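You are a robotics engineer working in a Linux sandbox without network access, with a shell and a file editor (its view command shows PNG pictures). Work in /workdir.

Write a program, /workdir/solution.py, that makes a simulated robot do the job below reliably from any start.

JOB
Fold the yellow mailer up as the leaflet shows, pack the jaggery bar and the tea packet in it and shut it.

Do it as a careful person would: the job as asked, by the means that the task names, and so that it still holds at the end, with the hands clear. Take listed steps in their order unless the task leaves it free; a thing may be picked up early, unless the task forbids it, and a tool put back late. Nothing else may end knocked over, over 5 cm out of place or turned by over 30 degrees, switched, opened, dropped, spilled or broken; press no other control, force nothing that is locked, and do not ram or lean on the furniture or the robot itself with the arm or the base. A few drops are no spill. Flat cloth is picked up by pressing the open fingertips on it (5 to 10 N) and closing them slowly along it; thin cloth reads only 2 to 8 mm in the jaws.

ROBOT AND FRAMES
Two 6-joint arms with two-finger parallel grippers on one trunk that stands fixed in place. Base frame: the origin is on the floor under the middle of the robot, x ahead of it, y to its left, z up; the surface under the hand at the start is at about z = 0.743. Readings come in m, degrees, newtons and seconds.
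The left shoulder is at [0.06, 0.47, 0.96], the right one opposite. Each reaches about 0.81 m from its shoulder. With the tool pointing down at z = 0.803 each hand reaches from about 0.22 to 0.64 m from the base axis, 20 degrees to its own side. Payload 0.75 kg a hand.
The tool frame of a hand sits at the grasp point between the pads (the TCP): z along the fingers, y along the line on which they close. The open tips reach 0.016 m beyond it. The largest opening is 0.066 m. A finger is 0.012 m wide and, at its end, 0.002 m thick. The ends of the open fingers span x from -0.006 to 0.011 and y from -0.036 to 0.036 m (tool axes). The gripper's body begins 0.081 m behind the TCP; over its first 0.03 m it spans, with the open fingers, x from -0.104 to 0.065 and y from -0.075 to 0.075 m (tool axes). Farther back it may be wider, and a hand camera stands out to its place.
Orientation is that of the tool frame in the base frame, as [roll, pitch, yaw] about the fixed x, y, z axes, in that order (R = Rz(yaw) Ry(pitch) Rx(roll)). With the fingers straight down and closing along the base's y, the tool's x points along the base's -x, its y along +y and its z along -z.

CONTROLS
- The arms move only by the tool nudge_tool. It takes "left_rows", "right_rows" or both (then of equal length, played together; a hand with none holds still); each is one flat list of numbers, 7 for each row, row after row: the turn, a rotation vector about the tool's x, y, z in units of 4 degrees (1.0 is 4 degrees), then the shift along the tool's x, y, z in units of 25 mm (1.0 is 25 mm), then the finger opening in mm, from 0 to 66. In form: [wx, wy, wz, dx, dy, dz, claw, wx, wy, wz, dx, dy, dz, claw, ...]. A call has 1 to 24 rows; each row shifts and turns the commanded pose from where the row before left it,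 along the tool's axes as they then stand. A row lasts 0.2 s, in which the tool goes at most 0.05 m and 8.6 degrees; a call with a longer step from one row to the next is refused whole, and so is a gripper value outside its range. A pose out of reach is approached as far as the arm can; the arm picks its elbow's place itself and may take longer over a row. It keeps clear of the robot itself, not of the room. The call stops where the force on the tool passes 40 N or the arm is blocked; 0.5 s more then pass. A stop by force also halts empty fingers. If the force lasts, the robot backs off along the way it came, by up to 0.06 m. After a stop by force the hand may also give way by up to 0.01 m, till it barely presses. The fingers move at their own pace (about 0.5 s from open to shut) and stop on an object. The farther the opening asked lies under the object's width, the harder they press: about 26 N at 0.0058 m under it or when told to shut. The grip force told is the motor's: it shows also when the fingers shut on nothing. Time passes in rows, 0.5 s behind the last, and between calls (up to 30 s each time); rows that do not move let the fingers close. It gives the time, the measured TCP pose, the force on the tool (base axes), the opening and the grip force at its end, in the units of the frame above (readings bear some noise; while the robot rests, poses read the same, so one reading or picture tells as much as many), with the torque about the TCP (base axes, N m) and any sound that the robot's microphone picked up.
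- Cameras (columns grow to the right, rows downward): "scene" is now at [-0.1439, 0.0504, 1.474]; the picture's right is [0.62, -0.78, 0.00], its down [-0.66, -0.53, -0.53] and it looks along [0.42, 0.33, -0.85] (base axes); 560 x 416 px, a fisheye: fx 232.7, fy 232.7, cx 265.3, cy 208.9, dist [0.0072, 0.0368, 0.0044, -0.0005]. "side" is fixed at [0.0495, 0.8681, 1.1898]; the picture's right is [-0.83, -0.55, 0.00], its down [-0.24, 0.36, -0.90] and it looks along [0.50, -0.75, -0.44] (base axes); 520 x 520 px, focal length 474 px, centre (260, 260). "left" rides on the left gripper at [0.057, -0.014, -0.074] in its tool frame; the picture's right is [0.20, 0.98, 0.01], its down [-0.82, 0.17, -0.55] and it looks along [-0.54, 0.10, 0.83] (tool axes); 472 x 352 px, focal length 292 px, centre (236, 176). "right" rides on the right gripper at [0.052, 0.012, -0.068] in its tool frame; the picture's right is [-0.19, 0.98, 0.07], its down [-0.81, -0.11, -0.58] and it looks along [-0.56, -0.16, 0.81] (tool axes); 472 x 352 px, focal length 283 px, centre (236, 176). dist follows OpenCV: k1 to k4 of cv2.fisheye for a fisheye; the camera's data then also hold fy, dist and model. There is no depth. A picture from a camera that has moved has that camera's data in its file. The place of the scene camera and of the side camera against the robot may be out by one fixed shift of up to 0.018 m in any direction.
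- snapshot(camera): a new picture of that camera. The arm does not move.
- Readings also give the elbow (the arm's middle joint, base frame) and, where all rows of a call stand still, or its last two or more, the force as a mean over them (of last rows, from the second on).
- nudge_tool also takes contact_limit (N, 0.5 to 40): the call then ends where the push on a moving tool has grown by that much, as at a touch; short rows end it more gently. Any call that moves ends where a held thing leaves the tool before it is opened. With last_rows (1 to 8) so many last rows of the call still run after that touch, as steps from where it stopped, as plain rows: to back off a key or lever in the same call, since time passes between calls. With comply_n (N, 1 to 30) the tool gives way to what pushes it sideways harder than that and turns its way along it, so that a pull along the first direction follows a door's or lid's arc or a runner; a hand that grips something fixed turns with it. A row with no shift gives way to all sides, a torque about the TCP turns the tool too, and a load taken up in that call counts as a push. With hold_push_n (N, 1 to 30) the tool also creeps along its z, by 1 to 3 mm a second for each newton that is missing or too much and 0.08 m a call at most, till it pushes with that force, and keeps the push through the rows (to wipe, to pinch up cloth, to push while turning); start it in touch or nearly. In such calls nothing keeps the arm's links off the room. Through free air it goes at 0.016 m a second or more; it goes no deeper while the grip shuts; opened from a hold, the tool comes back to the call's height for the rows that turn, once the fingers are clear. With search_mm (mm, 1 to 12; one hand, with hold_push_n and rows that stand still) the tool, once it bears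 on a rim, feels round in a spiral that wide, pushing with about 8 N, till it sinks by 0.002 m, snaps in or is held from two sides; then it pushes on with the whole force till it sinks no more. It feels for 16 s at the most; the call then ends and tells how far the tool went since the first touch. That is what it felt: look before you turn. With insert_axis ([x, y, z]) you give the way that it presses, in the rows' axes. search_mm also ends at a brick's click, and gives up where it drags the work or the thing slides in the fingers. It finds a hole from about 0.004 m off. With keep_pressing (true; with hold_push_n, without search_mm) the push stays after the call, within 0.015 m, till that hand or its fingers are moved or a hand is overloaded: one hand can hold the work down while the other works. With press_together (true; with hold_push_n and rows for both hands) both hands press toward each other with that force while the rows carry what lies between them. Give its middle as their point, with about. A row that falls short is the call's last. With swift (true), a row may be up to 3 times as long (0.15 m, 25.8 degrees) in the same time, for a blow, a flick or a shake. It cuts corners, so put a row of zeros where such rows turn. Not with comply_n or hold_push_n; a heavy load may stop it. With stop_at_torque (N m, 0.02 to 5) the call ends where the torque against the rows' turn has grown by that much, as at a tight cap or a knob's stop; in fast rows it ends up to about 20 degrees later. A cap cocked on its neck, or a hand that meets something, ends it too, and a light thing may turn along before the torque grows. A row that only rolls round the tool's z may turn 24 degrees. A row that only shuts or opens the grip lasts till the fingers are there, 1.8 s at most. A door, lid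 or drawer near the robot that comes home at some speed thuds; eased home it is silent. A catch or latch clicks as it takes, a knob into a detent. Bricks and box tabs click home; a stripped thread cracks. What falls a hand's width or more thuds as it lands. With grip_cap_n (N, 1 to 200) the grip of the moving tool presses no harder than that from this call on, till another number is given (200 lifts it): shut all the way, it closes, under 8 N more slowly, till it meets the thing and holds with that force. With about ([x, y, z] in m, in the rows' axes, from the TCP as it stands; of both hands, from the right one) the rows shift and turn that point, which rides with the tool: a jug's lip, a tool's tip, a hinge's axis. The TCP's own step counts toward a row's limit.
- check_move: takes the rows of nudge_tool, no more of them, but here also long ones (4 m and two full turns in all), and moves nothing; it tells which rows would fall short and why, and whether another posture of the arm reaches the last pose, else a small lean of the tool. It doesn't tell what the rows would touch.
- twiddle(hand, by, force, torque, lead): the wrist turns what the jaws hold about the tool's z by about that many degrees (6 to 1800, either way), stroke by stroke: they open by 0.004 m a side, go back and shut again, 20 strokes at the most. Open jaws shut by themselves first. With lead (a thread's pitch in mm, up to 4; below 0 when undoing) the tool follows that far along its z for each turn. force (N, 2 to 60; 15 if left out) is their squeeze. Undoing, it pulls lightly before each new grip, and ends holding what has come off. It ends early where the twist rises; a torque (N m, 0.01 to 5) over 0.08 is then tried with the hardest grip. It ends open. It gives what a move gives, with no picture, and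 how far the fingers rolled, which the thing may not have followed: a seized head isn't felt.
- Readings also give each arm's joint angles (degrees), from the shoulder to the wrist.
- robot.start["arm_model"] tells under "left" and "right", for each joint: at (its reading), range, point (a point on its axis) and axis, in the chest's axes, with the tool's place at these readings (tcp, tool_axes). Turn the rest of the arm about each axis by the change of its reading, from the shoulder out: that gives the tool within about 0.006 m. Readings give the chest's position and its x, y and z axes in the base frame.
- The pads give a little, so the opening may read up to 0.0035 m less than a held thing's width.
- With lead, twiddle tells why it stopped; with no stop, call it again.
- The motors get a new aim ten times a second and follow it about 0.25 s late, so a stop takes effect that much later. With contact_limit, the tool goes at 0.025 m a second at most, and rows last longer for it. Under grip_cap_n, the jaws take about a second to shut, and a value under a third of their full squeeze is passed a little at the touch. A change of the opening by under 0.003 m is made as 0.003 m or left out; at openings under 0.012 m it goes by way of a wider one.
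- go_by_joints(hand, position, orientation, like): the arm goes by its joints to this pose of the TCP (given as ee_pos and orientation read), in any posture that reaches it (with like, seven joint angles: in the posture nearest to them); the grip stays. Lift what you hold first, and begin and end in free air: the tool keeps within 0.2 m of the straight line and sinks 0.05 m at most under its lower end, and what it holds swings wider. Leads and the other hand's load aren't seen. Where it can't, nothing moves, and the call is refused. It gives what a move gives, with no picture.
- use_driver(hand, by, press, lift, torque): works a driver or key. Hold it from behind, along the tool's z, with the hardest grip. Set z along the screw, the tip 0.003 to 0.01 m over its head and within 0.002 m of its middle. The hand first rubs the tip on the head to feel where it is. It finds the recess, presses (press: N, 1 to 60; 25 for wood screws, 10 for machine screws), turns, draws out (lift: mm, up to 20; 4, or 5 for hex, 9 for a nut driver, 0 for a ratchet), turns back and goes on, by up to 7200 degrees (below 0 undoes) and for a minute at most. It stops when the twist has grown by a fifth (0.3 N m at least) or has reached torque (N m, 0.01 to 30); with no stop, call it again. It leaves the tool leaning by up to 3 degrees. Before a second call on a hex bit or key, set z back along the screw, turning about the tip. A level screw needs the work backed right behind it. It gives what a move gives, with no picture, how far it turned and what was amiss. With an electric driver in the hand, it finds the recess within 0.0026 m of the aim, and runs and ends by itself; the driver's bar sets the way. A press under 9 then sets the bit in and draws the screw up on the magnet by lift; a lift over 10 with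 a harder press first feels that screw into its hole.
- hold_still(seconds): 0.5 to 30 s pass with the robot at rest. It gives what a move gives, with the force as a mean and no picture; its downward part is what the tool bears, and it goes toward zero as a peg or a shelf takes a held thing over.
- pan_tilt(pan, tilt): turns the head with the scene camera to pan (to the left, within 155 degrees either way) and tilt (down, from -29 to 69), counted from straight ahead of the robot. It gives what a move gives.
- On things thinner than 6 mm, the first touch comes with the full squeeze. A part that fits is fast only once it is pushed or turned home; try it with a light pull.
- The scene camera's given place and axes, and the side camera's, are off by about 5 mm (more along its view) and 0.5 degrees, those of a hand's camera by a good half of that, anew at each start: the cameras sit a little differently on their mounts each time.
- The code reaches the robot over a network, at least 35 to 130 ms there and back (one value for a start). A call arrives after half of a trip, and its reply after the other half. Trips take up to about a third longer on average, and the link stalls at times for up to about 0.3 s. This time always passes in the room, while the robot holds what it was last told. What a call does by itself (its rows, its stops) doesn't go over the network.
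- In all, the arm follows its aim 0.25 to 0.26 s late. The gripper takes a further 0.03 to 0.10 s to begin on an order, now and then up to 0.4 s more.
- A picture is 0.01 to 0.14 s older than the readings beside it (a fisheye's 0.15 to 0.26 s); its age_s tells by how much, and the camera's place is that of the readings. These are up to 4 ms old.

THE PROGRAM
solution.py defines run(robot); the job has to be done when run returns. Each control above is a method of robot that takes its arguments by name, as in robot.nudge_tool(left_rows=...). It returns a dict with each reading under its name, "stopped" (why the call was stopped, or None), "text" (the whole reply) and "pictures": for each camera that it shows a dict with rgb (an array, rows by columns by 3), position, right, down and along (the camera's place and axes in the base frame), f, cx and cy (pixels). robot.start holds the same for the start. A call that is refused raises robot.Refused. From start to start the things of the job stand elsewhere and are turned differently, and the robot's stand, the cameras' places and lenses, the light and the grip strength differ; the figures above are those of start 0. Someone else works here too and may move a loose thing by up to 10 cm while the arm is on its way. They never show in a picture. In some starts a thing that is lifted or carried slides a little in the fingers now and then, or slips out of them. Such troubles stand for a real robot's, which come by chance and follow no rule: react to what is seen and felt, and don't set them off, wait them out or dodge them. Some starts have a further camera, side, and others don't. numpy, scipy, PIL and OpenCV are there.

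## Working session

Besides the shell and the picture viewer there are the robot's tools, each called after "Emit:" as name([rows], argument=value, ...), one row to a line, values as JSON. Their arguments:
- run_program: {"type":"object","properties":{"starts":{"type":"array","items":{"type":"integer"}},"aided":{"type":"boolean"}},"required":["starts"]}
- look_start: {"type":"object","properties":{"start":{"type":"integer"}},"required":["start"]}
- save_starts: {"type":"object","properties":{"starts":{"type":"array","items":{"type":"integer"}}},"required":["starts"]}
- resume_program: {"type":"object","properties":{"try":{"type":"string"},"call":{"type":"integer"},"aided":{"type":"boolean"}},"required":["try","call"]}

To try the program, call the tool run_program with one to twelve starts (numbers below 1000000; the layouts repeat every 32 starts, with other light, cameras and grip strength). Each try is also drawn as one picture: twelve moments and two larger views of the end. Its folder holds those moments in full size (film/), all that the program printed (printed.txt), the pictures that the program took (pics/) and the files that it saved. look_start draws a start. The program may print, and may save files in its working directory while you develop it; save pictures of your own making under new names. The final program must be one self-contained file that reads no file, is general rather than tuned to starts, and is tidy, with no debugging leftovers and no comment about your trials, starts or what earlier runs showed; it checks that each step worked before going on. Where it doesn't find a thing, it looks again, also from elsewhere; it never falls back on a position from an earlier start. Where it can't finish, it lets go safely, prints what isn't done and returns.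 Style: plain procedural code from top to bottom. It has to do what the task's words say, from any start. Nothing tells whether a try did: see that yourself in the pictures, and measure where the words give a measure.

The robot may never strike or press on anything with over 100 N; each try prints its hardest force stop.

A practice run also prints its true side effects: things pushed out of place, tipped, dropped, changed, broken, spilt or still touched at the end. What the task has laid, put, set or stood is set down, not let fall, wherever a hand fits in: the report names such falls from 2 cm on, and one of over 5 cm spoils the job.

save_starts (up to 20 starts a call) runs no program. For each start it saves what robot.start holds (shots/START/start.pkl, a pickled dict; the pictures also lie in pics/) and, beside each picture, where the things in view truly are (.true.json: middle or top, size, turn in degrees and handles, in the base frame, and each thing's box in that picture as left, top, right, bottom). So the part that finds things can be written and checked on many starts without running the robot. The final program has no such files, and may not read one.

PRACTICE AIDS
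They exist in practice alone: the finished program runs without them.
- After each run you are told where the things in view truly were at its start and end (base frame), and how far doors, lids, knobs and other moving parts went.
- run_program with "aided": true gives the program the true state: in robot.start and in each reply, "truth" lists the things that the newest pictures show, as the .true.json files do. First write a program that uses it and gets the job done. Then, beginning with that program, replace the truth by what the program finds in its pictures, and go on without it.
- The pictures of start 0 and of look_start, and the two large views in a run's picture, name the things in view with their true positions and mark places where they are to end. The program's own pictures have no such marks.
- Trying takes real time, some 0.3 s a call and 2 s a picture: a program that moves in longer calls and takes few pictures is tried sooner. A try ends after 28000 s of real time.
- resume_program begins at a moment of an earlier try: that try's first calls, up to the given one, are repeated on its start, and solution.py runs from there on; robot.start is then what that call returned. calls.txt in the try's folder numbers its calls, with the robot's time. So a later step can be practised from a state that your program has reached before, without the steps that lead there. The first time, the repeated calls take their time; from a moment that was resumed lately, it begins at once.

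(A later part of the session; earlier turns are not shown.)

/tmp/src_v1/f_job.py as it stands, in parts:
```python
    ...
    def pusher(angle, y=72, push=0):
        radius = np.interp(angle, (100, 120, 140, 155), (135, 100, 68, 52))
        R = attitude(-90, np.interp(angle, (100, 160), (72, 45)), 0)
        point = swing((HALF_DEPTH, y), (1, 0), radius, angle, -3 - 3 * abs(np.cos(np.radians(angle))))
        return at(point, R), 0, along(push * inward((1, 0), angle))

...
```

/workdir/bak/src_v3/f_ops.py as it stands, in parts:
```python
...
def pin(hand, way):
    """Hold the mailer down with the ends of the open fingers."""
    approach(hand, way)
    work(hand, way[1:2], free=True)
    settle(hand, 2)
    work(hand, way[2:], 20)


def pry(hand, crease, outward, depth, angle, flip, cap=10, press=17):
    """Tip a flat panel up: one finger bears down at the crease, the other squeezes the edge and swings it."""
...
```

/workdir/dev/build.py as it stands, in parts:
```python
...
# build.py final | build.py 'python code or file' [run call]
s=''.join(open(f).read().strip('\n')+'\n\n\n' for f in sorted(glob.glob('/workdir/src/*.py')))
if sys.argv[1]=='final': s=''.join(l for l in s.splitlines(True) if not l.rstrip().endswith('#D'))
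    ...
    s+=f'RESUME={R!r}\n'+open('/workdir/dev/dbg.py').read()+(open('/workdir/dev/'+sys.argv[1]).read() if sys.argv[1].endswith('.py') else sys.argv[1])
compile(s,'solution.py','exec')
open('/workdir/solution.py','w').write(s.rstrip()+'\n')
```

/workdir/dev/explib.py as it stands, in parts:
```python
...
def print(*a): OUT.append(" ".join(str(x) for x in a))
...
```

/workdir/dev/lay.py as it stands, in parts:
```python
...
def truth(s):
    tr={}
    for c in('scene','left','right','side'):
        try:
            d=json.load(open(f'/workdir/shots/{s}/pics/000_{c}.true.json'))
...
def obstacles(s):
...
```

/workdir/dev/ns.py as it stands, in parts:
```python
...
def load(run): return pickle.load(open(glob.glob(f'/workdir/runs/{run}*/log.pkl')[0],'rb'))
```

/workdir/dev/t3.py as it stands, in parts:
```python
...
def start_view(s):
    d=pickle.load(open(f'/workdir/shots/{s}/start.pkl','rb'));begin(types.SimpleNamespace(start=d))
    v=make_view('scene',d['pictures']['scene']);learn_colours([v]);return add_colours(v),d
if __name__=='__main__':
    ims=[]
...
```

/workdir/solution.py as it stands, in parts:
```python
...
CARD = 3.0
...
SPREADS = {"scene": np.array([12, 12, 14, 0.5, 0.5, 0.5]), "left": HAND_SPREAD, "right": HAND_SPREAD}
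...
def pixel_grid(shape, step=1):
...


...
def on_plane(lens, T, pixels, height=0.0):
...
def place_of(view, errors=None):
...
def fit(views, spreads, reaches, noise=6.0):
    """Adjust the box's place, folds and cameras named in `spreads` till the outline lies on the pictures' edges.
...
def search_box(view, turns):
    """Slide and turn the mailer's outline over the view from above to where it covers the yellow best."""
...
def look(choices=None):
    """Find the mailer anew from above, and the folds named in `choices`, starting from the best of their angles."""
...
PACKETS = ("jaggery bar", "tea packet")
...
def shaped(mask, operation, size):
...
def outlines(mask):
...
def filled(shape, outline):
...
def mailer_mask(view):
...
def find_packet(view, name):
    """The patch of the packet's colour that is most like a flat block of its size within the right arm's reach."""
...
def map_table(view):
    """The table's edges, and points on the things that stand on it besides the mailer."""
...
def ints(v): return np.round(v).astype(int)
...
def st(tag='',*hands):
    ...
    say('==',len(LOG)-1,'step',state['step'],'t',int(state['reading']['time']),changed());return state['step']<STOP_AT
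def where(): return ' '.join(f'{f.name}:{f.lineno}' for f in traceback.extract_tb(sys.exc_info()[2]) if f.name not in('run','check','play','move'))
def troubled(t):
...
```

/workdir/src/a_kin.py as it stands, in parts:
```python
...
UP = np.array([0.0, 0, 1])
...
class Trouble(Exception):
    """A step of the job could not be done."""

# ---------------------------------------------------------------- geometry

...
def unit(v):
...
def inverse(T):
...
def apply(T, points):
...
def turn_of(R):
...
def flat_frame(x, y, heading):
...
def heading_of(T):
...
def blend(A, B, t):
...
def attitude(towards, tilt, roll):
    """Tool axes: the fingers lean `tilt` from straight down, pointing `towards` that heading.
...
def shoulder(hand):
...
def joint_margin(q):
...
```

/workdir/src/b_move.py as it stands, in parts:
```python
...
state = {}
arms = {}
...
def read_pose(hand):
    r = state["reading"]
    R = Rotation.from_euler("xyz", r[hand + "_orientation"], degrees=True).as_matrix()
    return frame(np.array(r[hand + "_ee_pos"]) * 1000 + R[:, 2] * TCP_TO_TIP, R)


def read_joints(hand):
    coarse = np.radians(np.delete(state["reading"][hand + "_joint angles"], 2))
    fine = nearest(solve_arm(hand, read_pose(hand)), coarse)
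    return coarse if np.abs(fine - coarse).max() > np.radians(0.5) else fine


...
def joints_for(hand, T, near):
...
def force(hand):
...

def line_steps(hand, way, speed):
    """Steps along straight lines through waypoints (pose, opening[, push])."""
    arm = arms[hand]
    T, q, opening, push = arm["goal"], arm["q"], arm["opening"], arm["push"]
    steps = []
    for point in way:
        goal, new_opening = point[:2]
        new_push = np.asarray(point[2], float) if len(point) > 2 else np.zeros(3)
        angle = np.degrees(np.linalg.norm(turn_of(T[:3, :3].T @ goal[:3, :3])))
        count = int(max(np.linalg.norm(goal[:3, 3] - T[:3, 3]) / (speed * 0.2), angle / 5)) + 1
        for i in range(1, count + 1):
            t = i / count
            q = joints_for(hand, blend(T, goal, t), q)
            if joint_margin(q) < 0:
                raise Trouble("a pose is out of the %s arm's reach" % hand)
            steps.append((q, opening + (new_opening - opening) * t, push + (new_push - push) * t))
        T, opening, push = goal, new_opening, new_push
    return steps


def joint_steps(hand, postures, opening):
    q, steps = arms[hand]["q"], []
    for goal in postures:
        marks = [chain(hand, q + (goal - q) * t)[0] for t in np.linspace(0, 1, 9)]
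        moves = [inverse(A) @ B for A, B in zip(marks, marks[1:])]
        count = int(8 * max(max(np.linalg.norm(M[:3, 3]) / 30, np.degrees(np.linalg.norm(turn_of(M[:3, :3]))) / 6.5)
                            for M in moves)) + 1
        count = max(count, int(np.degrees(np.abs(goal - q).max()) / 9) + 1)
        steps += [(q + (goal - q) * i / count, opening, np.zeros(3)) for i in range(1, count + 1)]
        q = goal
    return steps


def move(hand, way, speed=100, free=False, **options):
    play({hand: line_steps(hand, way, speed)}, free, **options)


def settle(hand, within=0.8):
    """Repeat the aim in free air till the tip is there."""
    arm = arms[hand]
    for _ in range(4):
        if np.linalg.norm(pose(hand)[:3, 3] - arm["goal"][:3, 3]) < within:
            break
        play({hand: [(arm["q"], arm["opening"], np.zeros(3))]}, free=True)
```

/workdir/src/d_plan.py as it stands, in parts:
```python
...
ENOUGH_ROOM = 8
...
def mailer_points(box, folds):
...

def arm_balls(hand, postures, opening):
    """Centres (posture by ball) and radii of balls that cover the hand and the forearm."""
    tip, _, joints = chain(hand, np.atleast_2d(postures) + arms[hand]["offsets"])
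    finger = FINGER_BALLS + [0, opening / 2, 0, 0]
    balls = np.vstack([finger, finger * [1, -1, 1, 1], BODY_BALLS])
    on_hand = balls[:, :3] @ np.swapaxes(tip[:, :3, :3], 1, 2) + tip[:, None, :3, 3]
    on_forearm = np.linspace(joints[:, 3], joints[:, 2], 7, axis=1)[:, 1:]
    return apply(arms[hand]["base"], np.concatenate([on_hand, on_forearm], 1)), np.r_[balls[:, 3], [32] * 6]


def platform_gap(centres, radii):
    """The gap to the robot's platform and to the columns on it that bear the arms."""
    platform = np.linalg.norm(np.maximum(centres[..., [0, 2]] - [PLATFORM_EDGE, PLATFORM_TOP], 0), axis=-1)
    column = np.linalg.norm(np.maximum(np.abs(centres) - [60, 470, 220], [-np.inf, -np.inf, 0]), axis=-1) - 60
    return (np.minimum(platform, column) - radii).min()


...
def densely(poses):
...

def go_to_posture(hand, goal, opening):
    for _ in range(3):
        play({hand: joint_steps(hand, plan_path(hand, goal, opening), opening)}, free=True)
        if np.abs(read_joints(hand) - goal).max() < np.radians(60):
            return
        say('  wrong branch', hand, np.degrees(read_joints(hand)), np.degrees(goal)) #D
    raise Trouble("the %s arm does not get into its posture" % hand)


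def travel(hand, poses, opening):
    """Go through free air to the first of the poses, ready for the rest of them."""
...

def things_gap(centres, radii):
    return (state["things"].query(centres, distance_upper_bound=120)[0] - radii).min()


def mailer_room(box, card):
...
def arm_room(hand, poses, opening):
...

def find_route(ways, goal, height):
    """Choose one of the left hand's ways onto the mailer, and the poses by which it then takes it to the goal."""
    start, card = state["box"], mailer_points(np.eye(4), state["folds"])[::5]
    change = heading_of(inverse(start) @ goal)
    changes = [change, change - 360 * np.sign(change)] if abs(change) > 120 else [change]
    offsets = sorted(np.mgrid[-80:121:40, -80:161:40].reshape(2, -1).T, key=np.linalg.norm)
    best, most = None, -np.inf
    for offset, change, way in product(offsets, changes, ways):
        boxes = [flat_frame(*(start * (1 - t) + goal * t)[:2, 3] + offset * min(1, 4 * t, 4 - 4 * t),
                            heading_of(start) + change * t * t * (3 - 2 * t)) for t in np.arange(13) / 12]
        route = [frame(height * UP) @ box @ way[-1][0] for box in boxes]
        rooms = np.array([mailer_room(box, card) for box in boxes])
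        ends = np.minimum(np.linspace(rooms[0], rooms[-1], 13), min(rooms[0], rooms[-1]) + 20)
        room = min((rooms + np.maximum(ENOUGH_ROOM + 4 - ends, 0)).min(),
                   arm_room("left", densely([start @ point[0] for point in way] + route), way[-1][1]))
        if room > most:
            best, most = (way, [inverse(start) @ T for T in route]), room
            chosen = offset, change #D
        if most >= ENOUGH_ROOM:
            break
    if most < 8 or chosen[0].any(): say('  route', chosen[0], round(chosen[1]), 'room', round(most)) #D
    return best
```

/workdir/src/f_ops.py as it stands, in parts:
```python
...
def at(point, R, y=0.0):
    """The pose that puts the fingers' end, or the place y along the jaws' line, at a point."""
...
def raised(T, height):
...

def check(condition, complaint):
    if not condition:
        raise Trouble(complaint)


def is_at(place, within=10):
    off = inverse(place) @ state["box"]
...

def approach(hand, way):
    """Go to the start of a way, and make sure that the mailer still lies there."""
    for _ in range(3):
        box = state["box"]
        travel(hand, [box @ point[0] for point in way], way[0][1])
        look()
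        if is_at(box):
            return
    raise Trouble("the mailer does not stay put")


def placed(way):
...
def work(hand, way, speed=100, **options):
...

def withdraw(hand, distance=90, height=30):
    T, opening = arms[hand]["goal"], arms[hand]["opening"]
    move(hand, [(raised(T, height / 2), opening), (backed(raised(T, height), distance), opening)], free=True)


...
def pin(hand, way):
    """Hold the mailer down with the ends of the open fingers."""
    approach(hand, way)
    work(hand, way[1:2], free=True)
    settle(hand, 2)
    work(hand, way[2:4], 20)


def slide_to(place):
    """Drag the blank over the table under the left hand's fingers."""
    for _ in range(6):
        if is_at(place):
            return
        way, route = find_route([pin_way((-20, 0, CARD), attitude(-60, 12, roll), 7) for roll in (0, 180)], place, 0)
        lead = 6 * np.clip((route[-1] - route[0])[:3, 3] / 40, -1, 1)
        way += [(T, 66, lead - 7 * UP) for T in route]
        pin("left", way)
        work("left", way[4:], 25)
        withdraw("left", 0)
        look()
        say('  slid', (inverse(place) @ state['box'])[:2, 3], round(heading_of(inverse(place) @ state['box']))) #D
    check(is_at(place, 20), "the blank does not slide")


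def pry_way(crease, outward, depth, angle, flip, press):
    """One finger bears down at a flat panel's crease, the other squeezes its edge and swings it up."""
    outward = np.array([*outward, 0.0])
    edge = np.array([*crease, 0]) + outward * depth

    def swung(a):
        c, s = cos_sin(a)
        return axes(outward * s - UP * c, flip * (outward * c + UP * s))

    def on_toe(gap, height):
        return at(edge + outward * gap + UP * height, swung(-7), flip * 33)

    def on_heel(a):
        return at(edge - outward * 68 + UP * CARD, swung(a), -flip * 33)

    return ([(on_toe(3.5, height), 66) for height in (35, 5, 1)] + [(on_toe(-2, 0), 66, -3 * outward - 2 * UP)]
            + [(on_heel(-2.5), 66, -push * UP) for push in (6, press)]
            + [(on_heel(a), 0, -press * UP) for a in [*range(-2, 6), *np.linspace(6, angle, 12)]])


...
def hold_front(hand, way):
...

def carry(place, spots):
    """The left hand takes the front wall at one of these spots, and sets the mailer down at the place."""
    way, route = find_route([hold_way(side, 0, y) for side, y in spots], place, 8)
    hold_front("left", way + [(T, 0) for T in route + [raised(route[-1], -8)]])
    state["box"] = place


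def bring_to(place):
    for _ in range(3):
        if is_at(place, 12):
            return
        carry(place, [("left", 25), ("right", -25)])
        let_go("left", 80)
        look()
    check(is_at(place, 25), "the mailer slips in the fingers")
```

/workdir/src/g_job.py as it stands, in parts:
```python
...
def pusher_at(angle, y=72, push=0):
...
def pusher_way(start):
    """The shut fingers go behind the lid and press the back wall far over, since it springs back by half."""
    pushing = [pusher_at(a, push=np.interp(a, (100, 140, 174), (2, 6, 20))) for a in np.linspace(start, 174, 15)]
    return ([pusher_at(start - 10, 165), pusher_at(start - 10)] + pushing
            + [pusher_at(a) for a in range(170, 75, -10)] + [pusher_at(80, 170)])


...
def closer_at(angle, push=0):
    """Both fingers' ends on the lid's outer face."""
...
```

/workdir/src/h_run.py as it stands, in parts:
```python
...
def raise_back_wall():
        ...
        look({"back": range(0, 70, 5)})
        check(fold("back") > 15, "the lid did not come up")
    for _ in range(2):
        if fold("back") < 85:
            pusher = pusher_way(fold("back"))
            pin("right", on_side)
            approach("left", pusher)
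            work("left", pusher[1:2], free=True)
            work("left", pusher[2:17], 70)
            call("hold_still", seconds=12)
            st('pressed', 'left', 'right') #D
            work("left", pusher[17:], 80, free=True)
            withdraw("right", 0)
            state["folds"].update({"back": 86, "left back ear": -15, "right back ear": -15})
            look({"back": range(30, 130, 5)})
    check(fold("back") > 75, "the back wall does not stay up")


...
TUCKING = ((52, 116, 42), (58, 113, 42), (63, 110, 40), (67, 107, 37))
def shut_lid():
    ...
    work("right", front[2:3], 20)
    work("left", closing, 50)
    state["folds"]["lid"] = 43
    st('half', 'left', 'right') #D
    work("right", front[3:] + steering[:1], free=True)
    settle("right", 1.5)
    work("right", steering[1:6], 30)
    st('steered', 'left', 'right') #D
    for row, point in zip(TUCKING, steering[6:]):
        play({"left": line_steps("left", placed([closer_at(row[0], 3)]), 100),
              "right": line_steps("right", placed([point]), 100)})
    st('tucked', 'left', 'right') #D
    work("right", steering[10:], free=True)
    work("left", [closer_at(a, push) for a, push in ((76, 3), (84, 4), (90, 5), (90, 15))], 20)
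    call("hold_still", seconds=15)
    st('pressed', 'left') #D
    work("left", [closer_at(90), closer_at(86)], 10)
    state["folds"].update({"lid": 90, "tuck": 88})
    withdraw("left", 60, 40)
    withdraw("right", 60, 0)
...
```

```bash
cd /workdir
python3 - <<'E'
s=open('src/b_move.py').read()
a=s.index('def line_steps');b=s.index('def joint_steps')
s=s[:a]+'''def row_counts(hand, way, speed):
    poses = [arms[hand]["goal"]] + [point[0] for point in way]
    moves = [inverse(A) @ B for A, B in zip(poses, poses[1:])]
    return [int(max(np.linalg.norm(M[:3, 3]) / (speed * 0.2), np.degrees(np.linalg.norm(turn_of(M[:3, :3]))) / 5)) + 1
            for M in moves]


def line_steps(hand, way, counts):
    """Steps along straight lines through waypoints (pose, opening[, push])."""
    arm = arms[hand]
    T, q, opening, push = arm["goal"], arm["q"], arm["opening"], arm["push"]
    steps = []
    for point, count in zip(way, counts):
        goal, new_opening = point[:2]
        new_push = np.asarray(point[2], float) if len(point) > 2 else np.zeros(3)
        for t in np.arange(1, count + 1) / count:
            q = joints_for(hand, blend(T, goal, t), q)
            check(joint_margin(q) > 0, "a pose is out of the %s arm's reach" % hand)
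            steps.append((q, opening + (new_opening - opening) * t, push + (new_push - push) * t))
        T, opening, push = goal, new_opening, new_push
    return steps


'''+s[b:]
a=s.index('def move(');b=s.index('def settle')
s=s[:a]+'''def move_together(ways, speed=100, **options):
    counts = np.max([row_counts(hand, way, speed) for hand, way in ways.items()], axis=0)
    play({hand: line_steps(hand, way, counts) for hand, way in ways.items()}, **options)


def move(hand, way, speed=100, **options):
    move_together({hand: way}, speed, **options)


'''+s[b:]
open('src/b_move.py','w').write(s)
chk='''def check(condition, complaint):
    if not condition:
        raise Trouble(complaint)


'''
s=open('src/a_kin.py').read().replace('# ---------------------------------------------------------------- geometry',chk+'# ---------------------------------------------------------------- geometry');open('src/a_kin.py','w').write(s)

s=open('src/d_plan.py').read()
s=s[:s.index('def find_route')]+'''def routes_to(goal):
    """Routes for the mailer to the goal, the most direct first, each after the room that it leaves."""
    start, card = state["box"], mailer_points(np.eye(4), state["folds"])[::5]
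    change = heading_of(inverse(start) @ goal)
    changes = [change, change - 360 * np.sign(change)] if abs(change) > 120 else [change]
    offsets = sorted(np.mgrid[-80:121:40, -80:161:40].reshape(2, -1).T, key=np.linalg.norm)
    for offset, change in product(offsets, changes):
        boxes = [flat_frame(*(start * (1 - t) + goal * t)[:2, 3] + offset * min(1, 4 * t, 4 - 4 * t),
                            heading_of(start) + change * t * t * (3 - 2 * t)) for t in np.arange(13) / 12]
        rooms = np.array([mailer_room(box, card) for box in boxes])
        lacking = np.linspace(*np.maximum(ENOUGH_ROOM + 2 - rooms[[0, -1]], 0), len(rooms))
        yield (rooms + lacking).min(), boxes


def roomy(options):
    """The first of the (room, choice) options that has room enough, or else the one with the most."""
    best = (-np.inf, None)
    for option in options:
        best = max(best, option, key=lambda pair: pair[0])
        if best[0] >= ENOUGH_ROOM:
            break
    if best[0] < 8: say('  tight', round(best[0])) #D
    return best[1]
'''
open('src/d_plan.py','w').write(s)

s=open('src/f_ops.py').read().replace(chk,'')
a=s.index('def slide_to');b=s.index('def pry_way')
s=s[:a]+'''def poke_at(hand, point):
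    """The shut fingers' end on a point, leaning out from the shoulder as far as reach asks."""
    x, y = (point - shoulder(hand))[:2]
    return at(point, attitude(np.degrees(np.arctan2(y, x)), np.interp(np.hypot(x, y), (480, 700), (0, 33)), 0))


def drag_options(place):
    spots = [(10, 150), (30, 60)] + [(150, 60)] * (state["folds"]["back"] < 5)
    for room, boxes in routes_to(place):
        for spot in spots:
            ways = {hand: np.array([poke_at(hand, apply(box, (*point, CARD + 1))) for box in boxes])
                    for hand, point in (("left", spot), ("right", (0, -200)))}
            yield min(room, *(arm_room(hand, poses, 0) for hand, poses in ways.items())), ways


def slide_to(place):
    """Drag the blank over the table under one finger end of each hand."""
    for _ in range(6):
        if is_at(place):
            return
        start, ways = state["box"], roomy(drag_options(place))
        for hand, poses in ways.items():
            travel(hand, [raised(poses[0], 25), *poses], 0)
        look()
        if is_at(start):
            move_together({hand: [(raised(poses[0], 5), 0)] for hand, poses in ways.items()}, free=True)
            move_together({hand: [(poses[0], 0, -6 * UP)] + [(B, 0, 4 * unit((B - A)[:3, 3]) - 6 * UP)
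                                                             for A, B in zip(poses, poses[1:])]
                           for hand, poses in ways.items()}, 30)
            st('dragged', 'left', 'right') #D
            move_together({hand: [(poses[-1], 0), (raised(poses[-1], 30), 0)] for hand, poses in ways.items()}, free=True)
            state["box"] = place
            look()
            say('  slid', ints((inverse(place) @ state['box'])[:2, 3]), round(heading_of(inverse(place) @ state['box']))) #D
    check(is_at(place, 20), "the blank does not slide")


'''+s[b:]
a=s.index('def carry(');b=s.index('def bring_to')
s=s[:a]+'''def carry_options(place, spots):
    for room, boxes in routes_to(place):
        for way in (hold_way(side, 0, y) for side, y in spots):
            route = [inverse(state["box"]) @ box @ way[-1][0] for box in boxes]
            way += [(raised(T, 8), 0) for T in route] + [(route[-1], 0)]
            yield min(room, arm_room("left", densely([point[0] for point in placed(way)]), 34)), way


def carry(place, spots):
    """The left hand takes the front wall at one of these spots, and sets the mailer down at the place."""
    hold_front("left", roomy(carry_options(place, spots)))
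    state["box"] = place


'''+s[b:]
s=s.replace('work(hand, way[2:4], 20)\n\n\ndef poke','work(hand, way[2:], 20)\n\n\ndef poke')
open('src/f_ops.py','w').write(s)

s=open('src/g_job.py').read()
s=s.replace('''    pushing = [pusher_at(a, push=np.interp(a, (100, 140, 174), (2, 6, 20))) for a in np.linspace(start, 174, 15)]
    return ([pusher_at(start - 10, 165), pusher_at(start - 10)] + pushing
            + [pusher_at(a) for a in range(170, 75, -10)] + [pusher_at(80, 170)])''','''    pushing = [pusher_at(a, push=np.interp(a, (100, 140), (2, 6))) for a in np.linspace(start, 150, 13)]
    return ([pusher_at(start - 10, 165), pusher_at(start - 10)] + pushing
            + [pusher_at(a) for a in range(150, 75, -10)] + [pusher_at(80, 170)])''')
open('src/g_job.py','w').write(s)
s=open('src/h_run.py').read()
s=s.replace('''            work("left", pusher[2:17], 70)
''','''            work("left", pusher[2:15], 70)
            for push in range(12, 70, 4):
                work("left", [pusher_at(150, push=push)])
                st(push, 'left') #D
                if np.linalg.norm(force("left")) > 32:
                    break
''').replace('pusher[17:]','pusher[15:]')
s=s.replace('''    for row, point in zip(TUCKING, steering[6:]):
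        play({"left": line_steps("left", placed([closer_at(row[0], 3)]), 100),
              "right": line_steps("right", placed([point]), 100)})
''','''    move_together({"left": placed([closer_at(row[0], 3) for row in TUCKING]), "right": placed(steering[6:10])}, 20)
''')
open('src/h_run.py','w').write(s)
E
cat > dev/mkmaps.py <<'E'
from t3 import *
M={}
for s in range(32):
    v,d=start_view(s);tr=truth(s);search_box(v,range(-60,90,6));fit([v],{'box':[30,30,10],'scene':SPREADS['scene']},[14,8,5]);state['packets']={n:find_packet(v,n) for n in PACKETS};map_table(v)
    sp=on_plane(v['lens'],place_of(v),pixel_grid(v['shape']));g=v['rgb'][...,1]
    m=shaped(((g>1.45*np.median(g))&(np.abs(v['cold'])<.2)|(v['yellow']>.5))&~shaped(mailer_mask(v),cv2.MORPH_DILATE,9)&(sp[...,0]>520)&(sp[...,1]>-330+250*(sp[...,0]<650))&(v['warm']>.08),cv2.MORPH_OPEN,5)
    cs=[c for c in outlines(m) if (v['yellow'][filled(v['shape'],c)]>.5).sum()>15 and cv2.contourArea(c)>900] 
    h=filled(v['shape'],cv2.convexHull(np.vstack(cs)));sp[...,2]=np.minimum(250,10+9*cv2.distanceTransform(np.uint8(h),cv2.DIST_L2,3))
    O=obstacles(s);O=O[O[:,0]<672];P=state['things'].data;P=P[(P[:,1]<-100)&(P[:,0]>400)]
    M[s]=dict(box=state['box'],edges=state['edges'],packets=state['packets'],things=cKDTree(np.vstack([O,P,sp[::3,::3][h[::3,::3]]])));print(s,sp[h][:,0].min().round(),sp[h][:,1].min().round(),sp[h][:,1].max().round(),end=' | ')
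pickle.dump(M,open('maps.pkl','wb'))
E
cat > dev/dry.py <<'E'
# dry.py layouts... : the whole program on ideal kinematics; prints places, tight spots, near collisions
import sys,pickle,glob,numpy as np,traceback,time
from scipy.spatial.transform import Rotation
SRC=compile(''.join(open(f).read().strip('\n')+'\n\n\n' for f in sorted(glob.glob('/workdir/src/*.py'))),'solution.py','exec');M=pickle.load(open('/workdir/dev/maps.pkl','rb'))
def dry(s):
    g={};exec(SRC,g);out=[];st,arms=g['state'],g['arms'];near={};T=[0]
    class Fake:
        start=pickle.load(open(f'/workdir/shots/{s}/start.pkl','rb'));Refused=ValueError
        def __getattr__(s,n): return lambda **a: dict(st['reading'],stopped=None,text='heard: click')
    def play(tracks,free=False,**o):
        r=st['reading']=dict(st['reading']);n=max(map(len,tracks.values()));T[0]+=n*.2+.7
        where=next(f'{f.name}:{f.lineno}' for f in traceback.extract_stack()[::-1] if f.filename=='solution.py' and f.name not in('move','move_together','work','travel','go_to_posture','approach','withdraw','let_go','grip','settle','pin','park'))
        for i in range(n):
            for h,t in tracks.items():
                q,w,p=t[min(i,len(t)-1)];j=np.degrees(np.abs(q-arms[h]['q']).max())
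                if j>25: near[where,'jump']=min(-j,near.get((where,'jump'),0))
                arms[h].update(q=q,opening=w,push=np.array(p),goal=g['pose_at'](h,q))
                P=g['chain'](h,q)[0];r[h+'_ee_pos']=(P[:3,3]-16*P[:3,2])/1000;r[h+'_orientation']=Rotation.from_matrix(P[:3,:3]).as_euler('xyz',degrees=True)
                r[h+'_joint angles']=np.insert(np.degrees(q),2,0);r[h+'_width']=w/1000
                if q[4]<0: near[where.split(':')[0],h[0]+'up']=0
            B={h:g['arm_balls'](h,arms[h]['q'],arms[h]['opening']) for h in arms};(a,ra),(b,rb)=B.values()
            for k,d,lim in [('arms',(np.linalg.norm(a[0][:,None]-b[0],axis=2)-ra[:,None]-rb).min(),12)]+[x for h in tracks for x in(('plat',g['platform_gap'](*B[h]),18),('thing',g['things_gap'](*B[h]) if 'pack' not in where else 9,0))]:
                if d<lim: near[where,k]=min(d,near.get((where,k),99))
    def check(c,t):
        if not c and ('reach' in t or 'room' in t): raise g['Trouble'](t)
    nop=lambda *a,**k:None
    def say(*a):
        t=' '.join(' '.join(map(str,a)).split()).replace('.','').replace('[ ','[').replace('place ','').replace(' room ','/')
        if 'slid' not in t: out.append(t)
    g.update(play=play,check=check,look=nop,st=nop,say=say,ints=nop,found=nop,take=nop,map_table=nop,find_packet=lambda v,n:M[s]['packets'][n],lies_there=lambda *a:True)
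    g['begin'](Fake());st.update(M[s]);st['packets']=dict(st['packets']);t0=time.time()
    try:
        g['survey']()
        for k,(_,f) in enumerate(g['STEPS'][1:]): out.append(f'|{k+1}');f()
    except Exception as e: out.append('!! '+repr(e)+' '.join(f'{f.name}:{f.lineno}' for f in traceback.extract_tb(sys.exc_info()[2])[1:4]))
    return f'{s}: '+' '.join(out)+f' t{T[0]:.0f} cpu{time.time()-t0:.0f}'+'\n    '*bool(near)+'; '.join(f'{w} {k} {d:.0f}' for (w,k),d in near.items())
if __name__=='__main__':
    import multiprocessing as mp
    for r in mp.Pool(2).imap(dry,[int(a) for a in sys.argv[1:]] or range(32)): print(r,flush=True)
E
cd dev; python3 - < mkmaps.py; echo; OMP_NUM_THREADS=1 OPENBLAS_NUM_THREADS=1 python3 dry.py 1 0 9 28
```

```text
0 796.0 102.0 544.0 | 1 742.0 -329.0 -9.0 | 2 692.0 -172.0 245.0 | 3 710.0 -207.0 186.0 | Traceback (most recent call last):
  File "<stdin>", line 8, in <module>
    return _nx.concatenate(arrs, 0, dtype=dtype, casting=casting)
           ~~~~~~~~~~~~~~~^^^^^^^^^^^^^^^^^^^^^^^^^^^^^^^^^^^^^^^
ValueError: need at least one array to concatenate
Traceback (most recent call last):
  File "/workdir/dev/dry.py", line 4, in <module>
    SRC=compile(''.join(open(f).read().strip('\n')+'\n\n\n' for f in sorted(glob.glob('/workdir/src/*.py'))),'solution.py','exec');M=pickle.load(open('/workdir/dev/maps.pkl','rb'))
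                                                                                                                                                 ~~~~^^^^^^^^^^^^^^^^^^^^^^^^^^^^^^
FileNotFoundError: [Errno 2] No such file or directory: '/workdir/dev/maps.pkl'
```

```bash
cd /workdir; ls; wc -l src/*.py
```

```text
bak
dev
pics
runs
shots
solution.py
src
start0
  159 src/a_kin.py
  169 src/b_move.py
   73 src/c_model.py
  192 src/d_plan.py
  367 src/e_see.py
  216 src/f_ops.py
  160 src/g_job.py
  378 src/h_run.py
 1714 total
```

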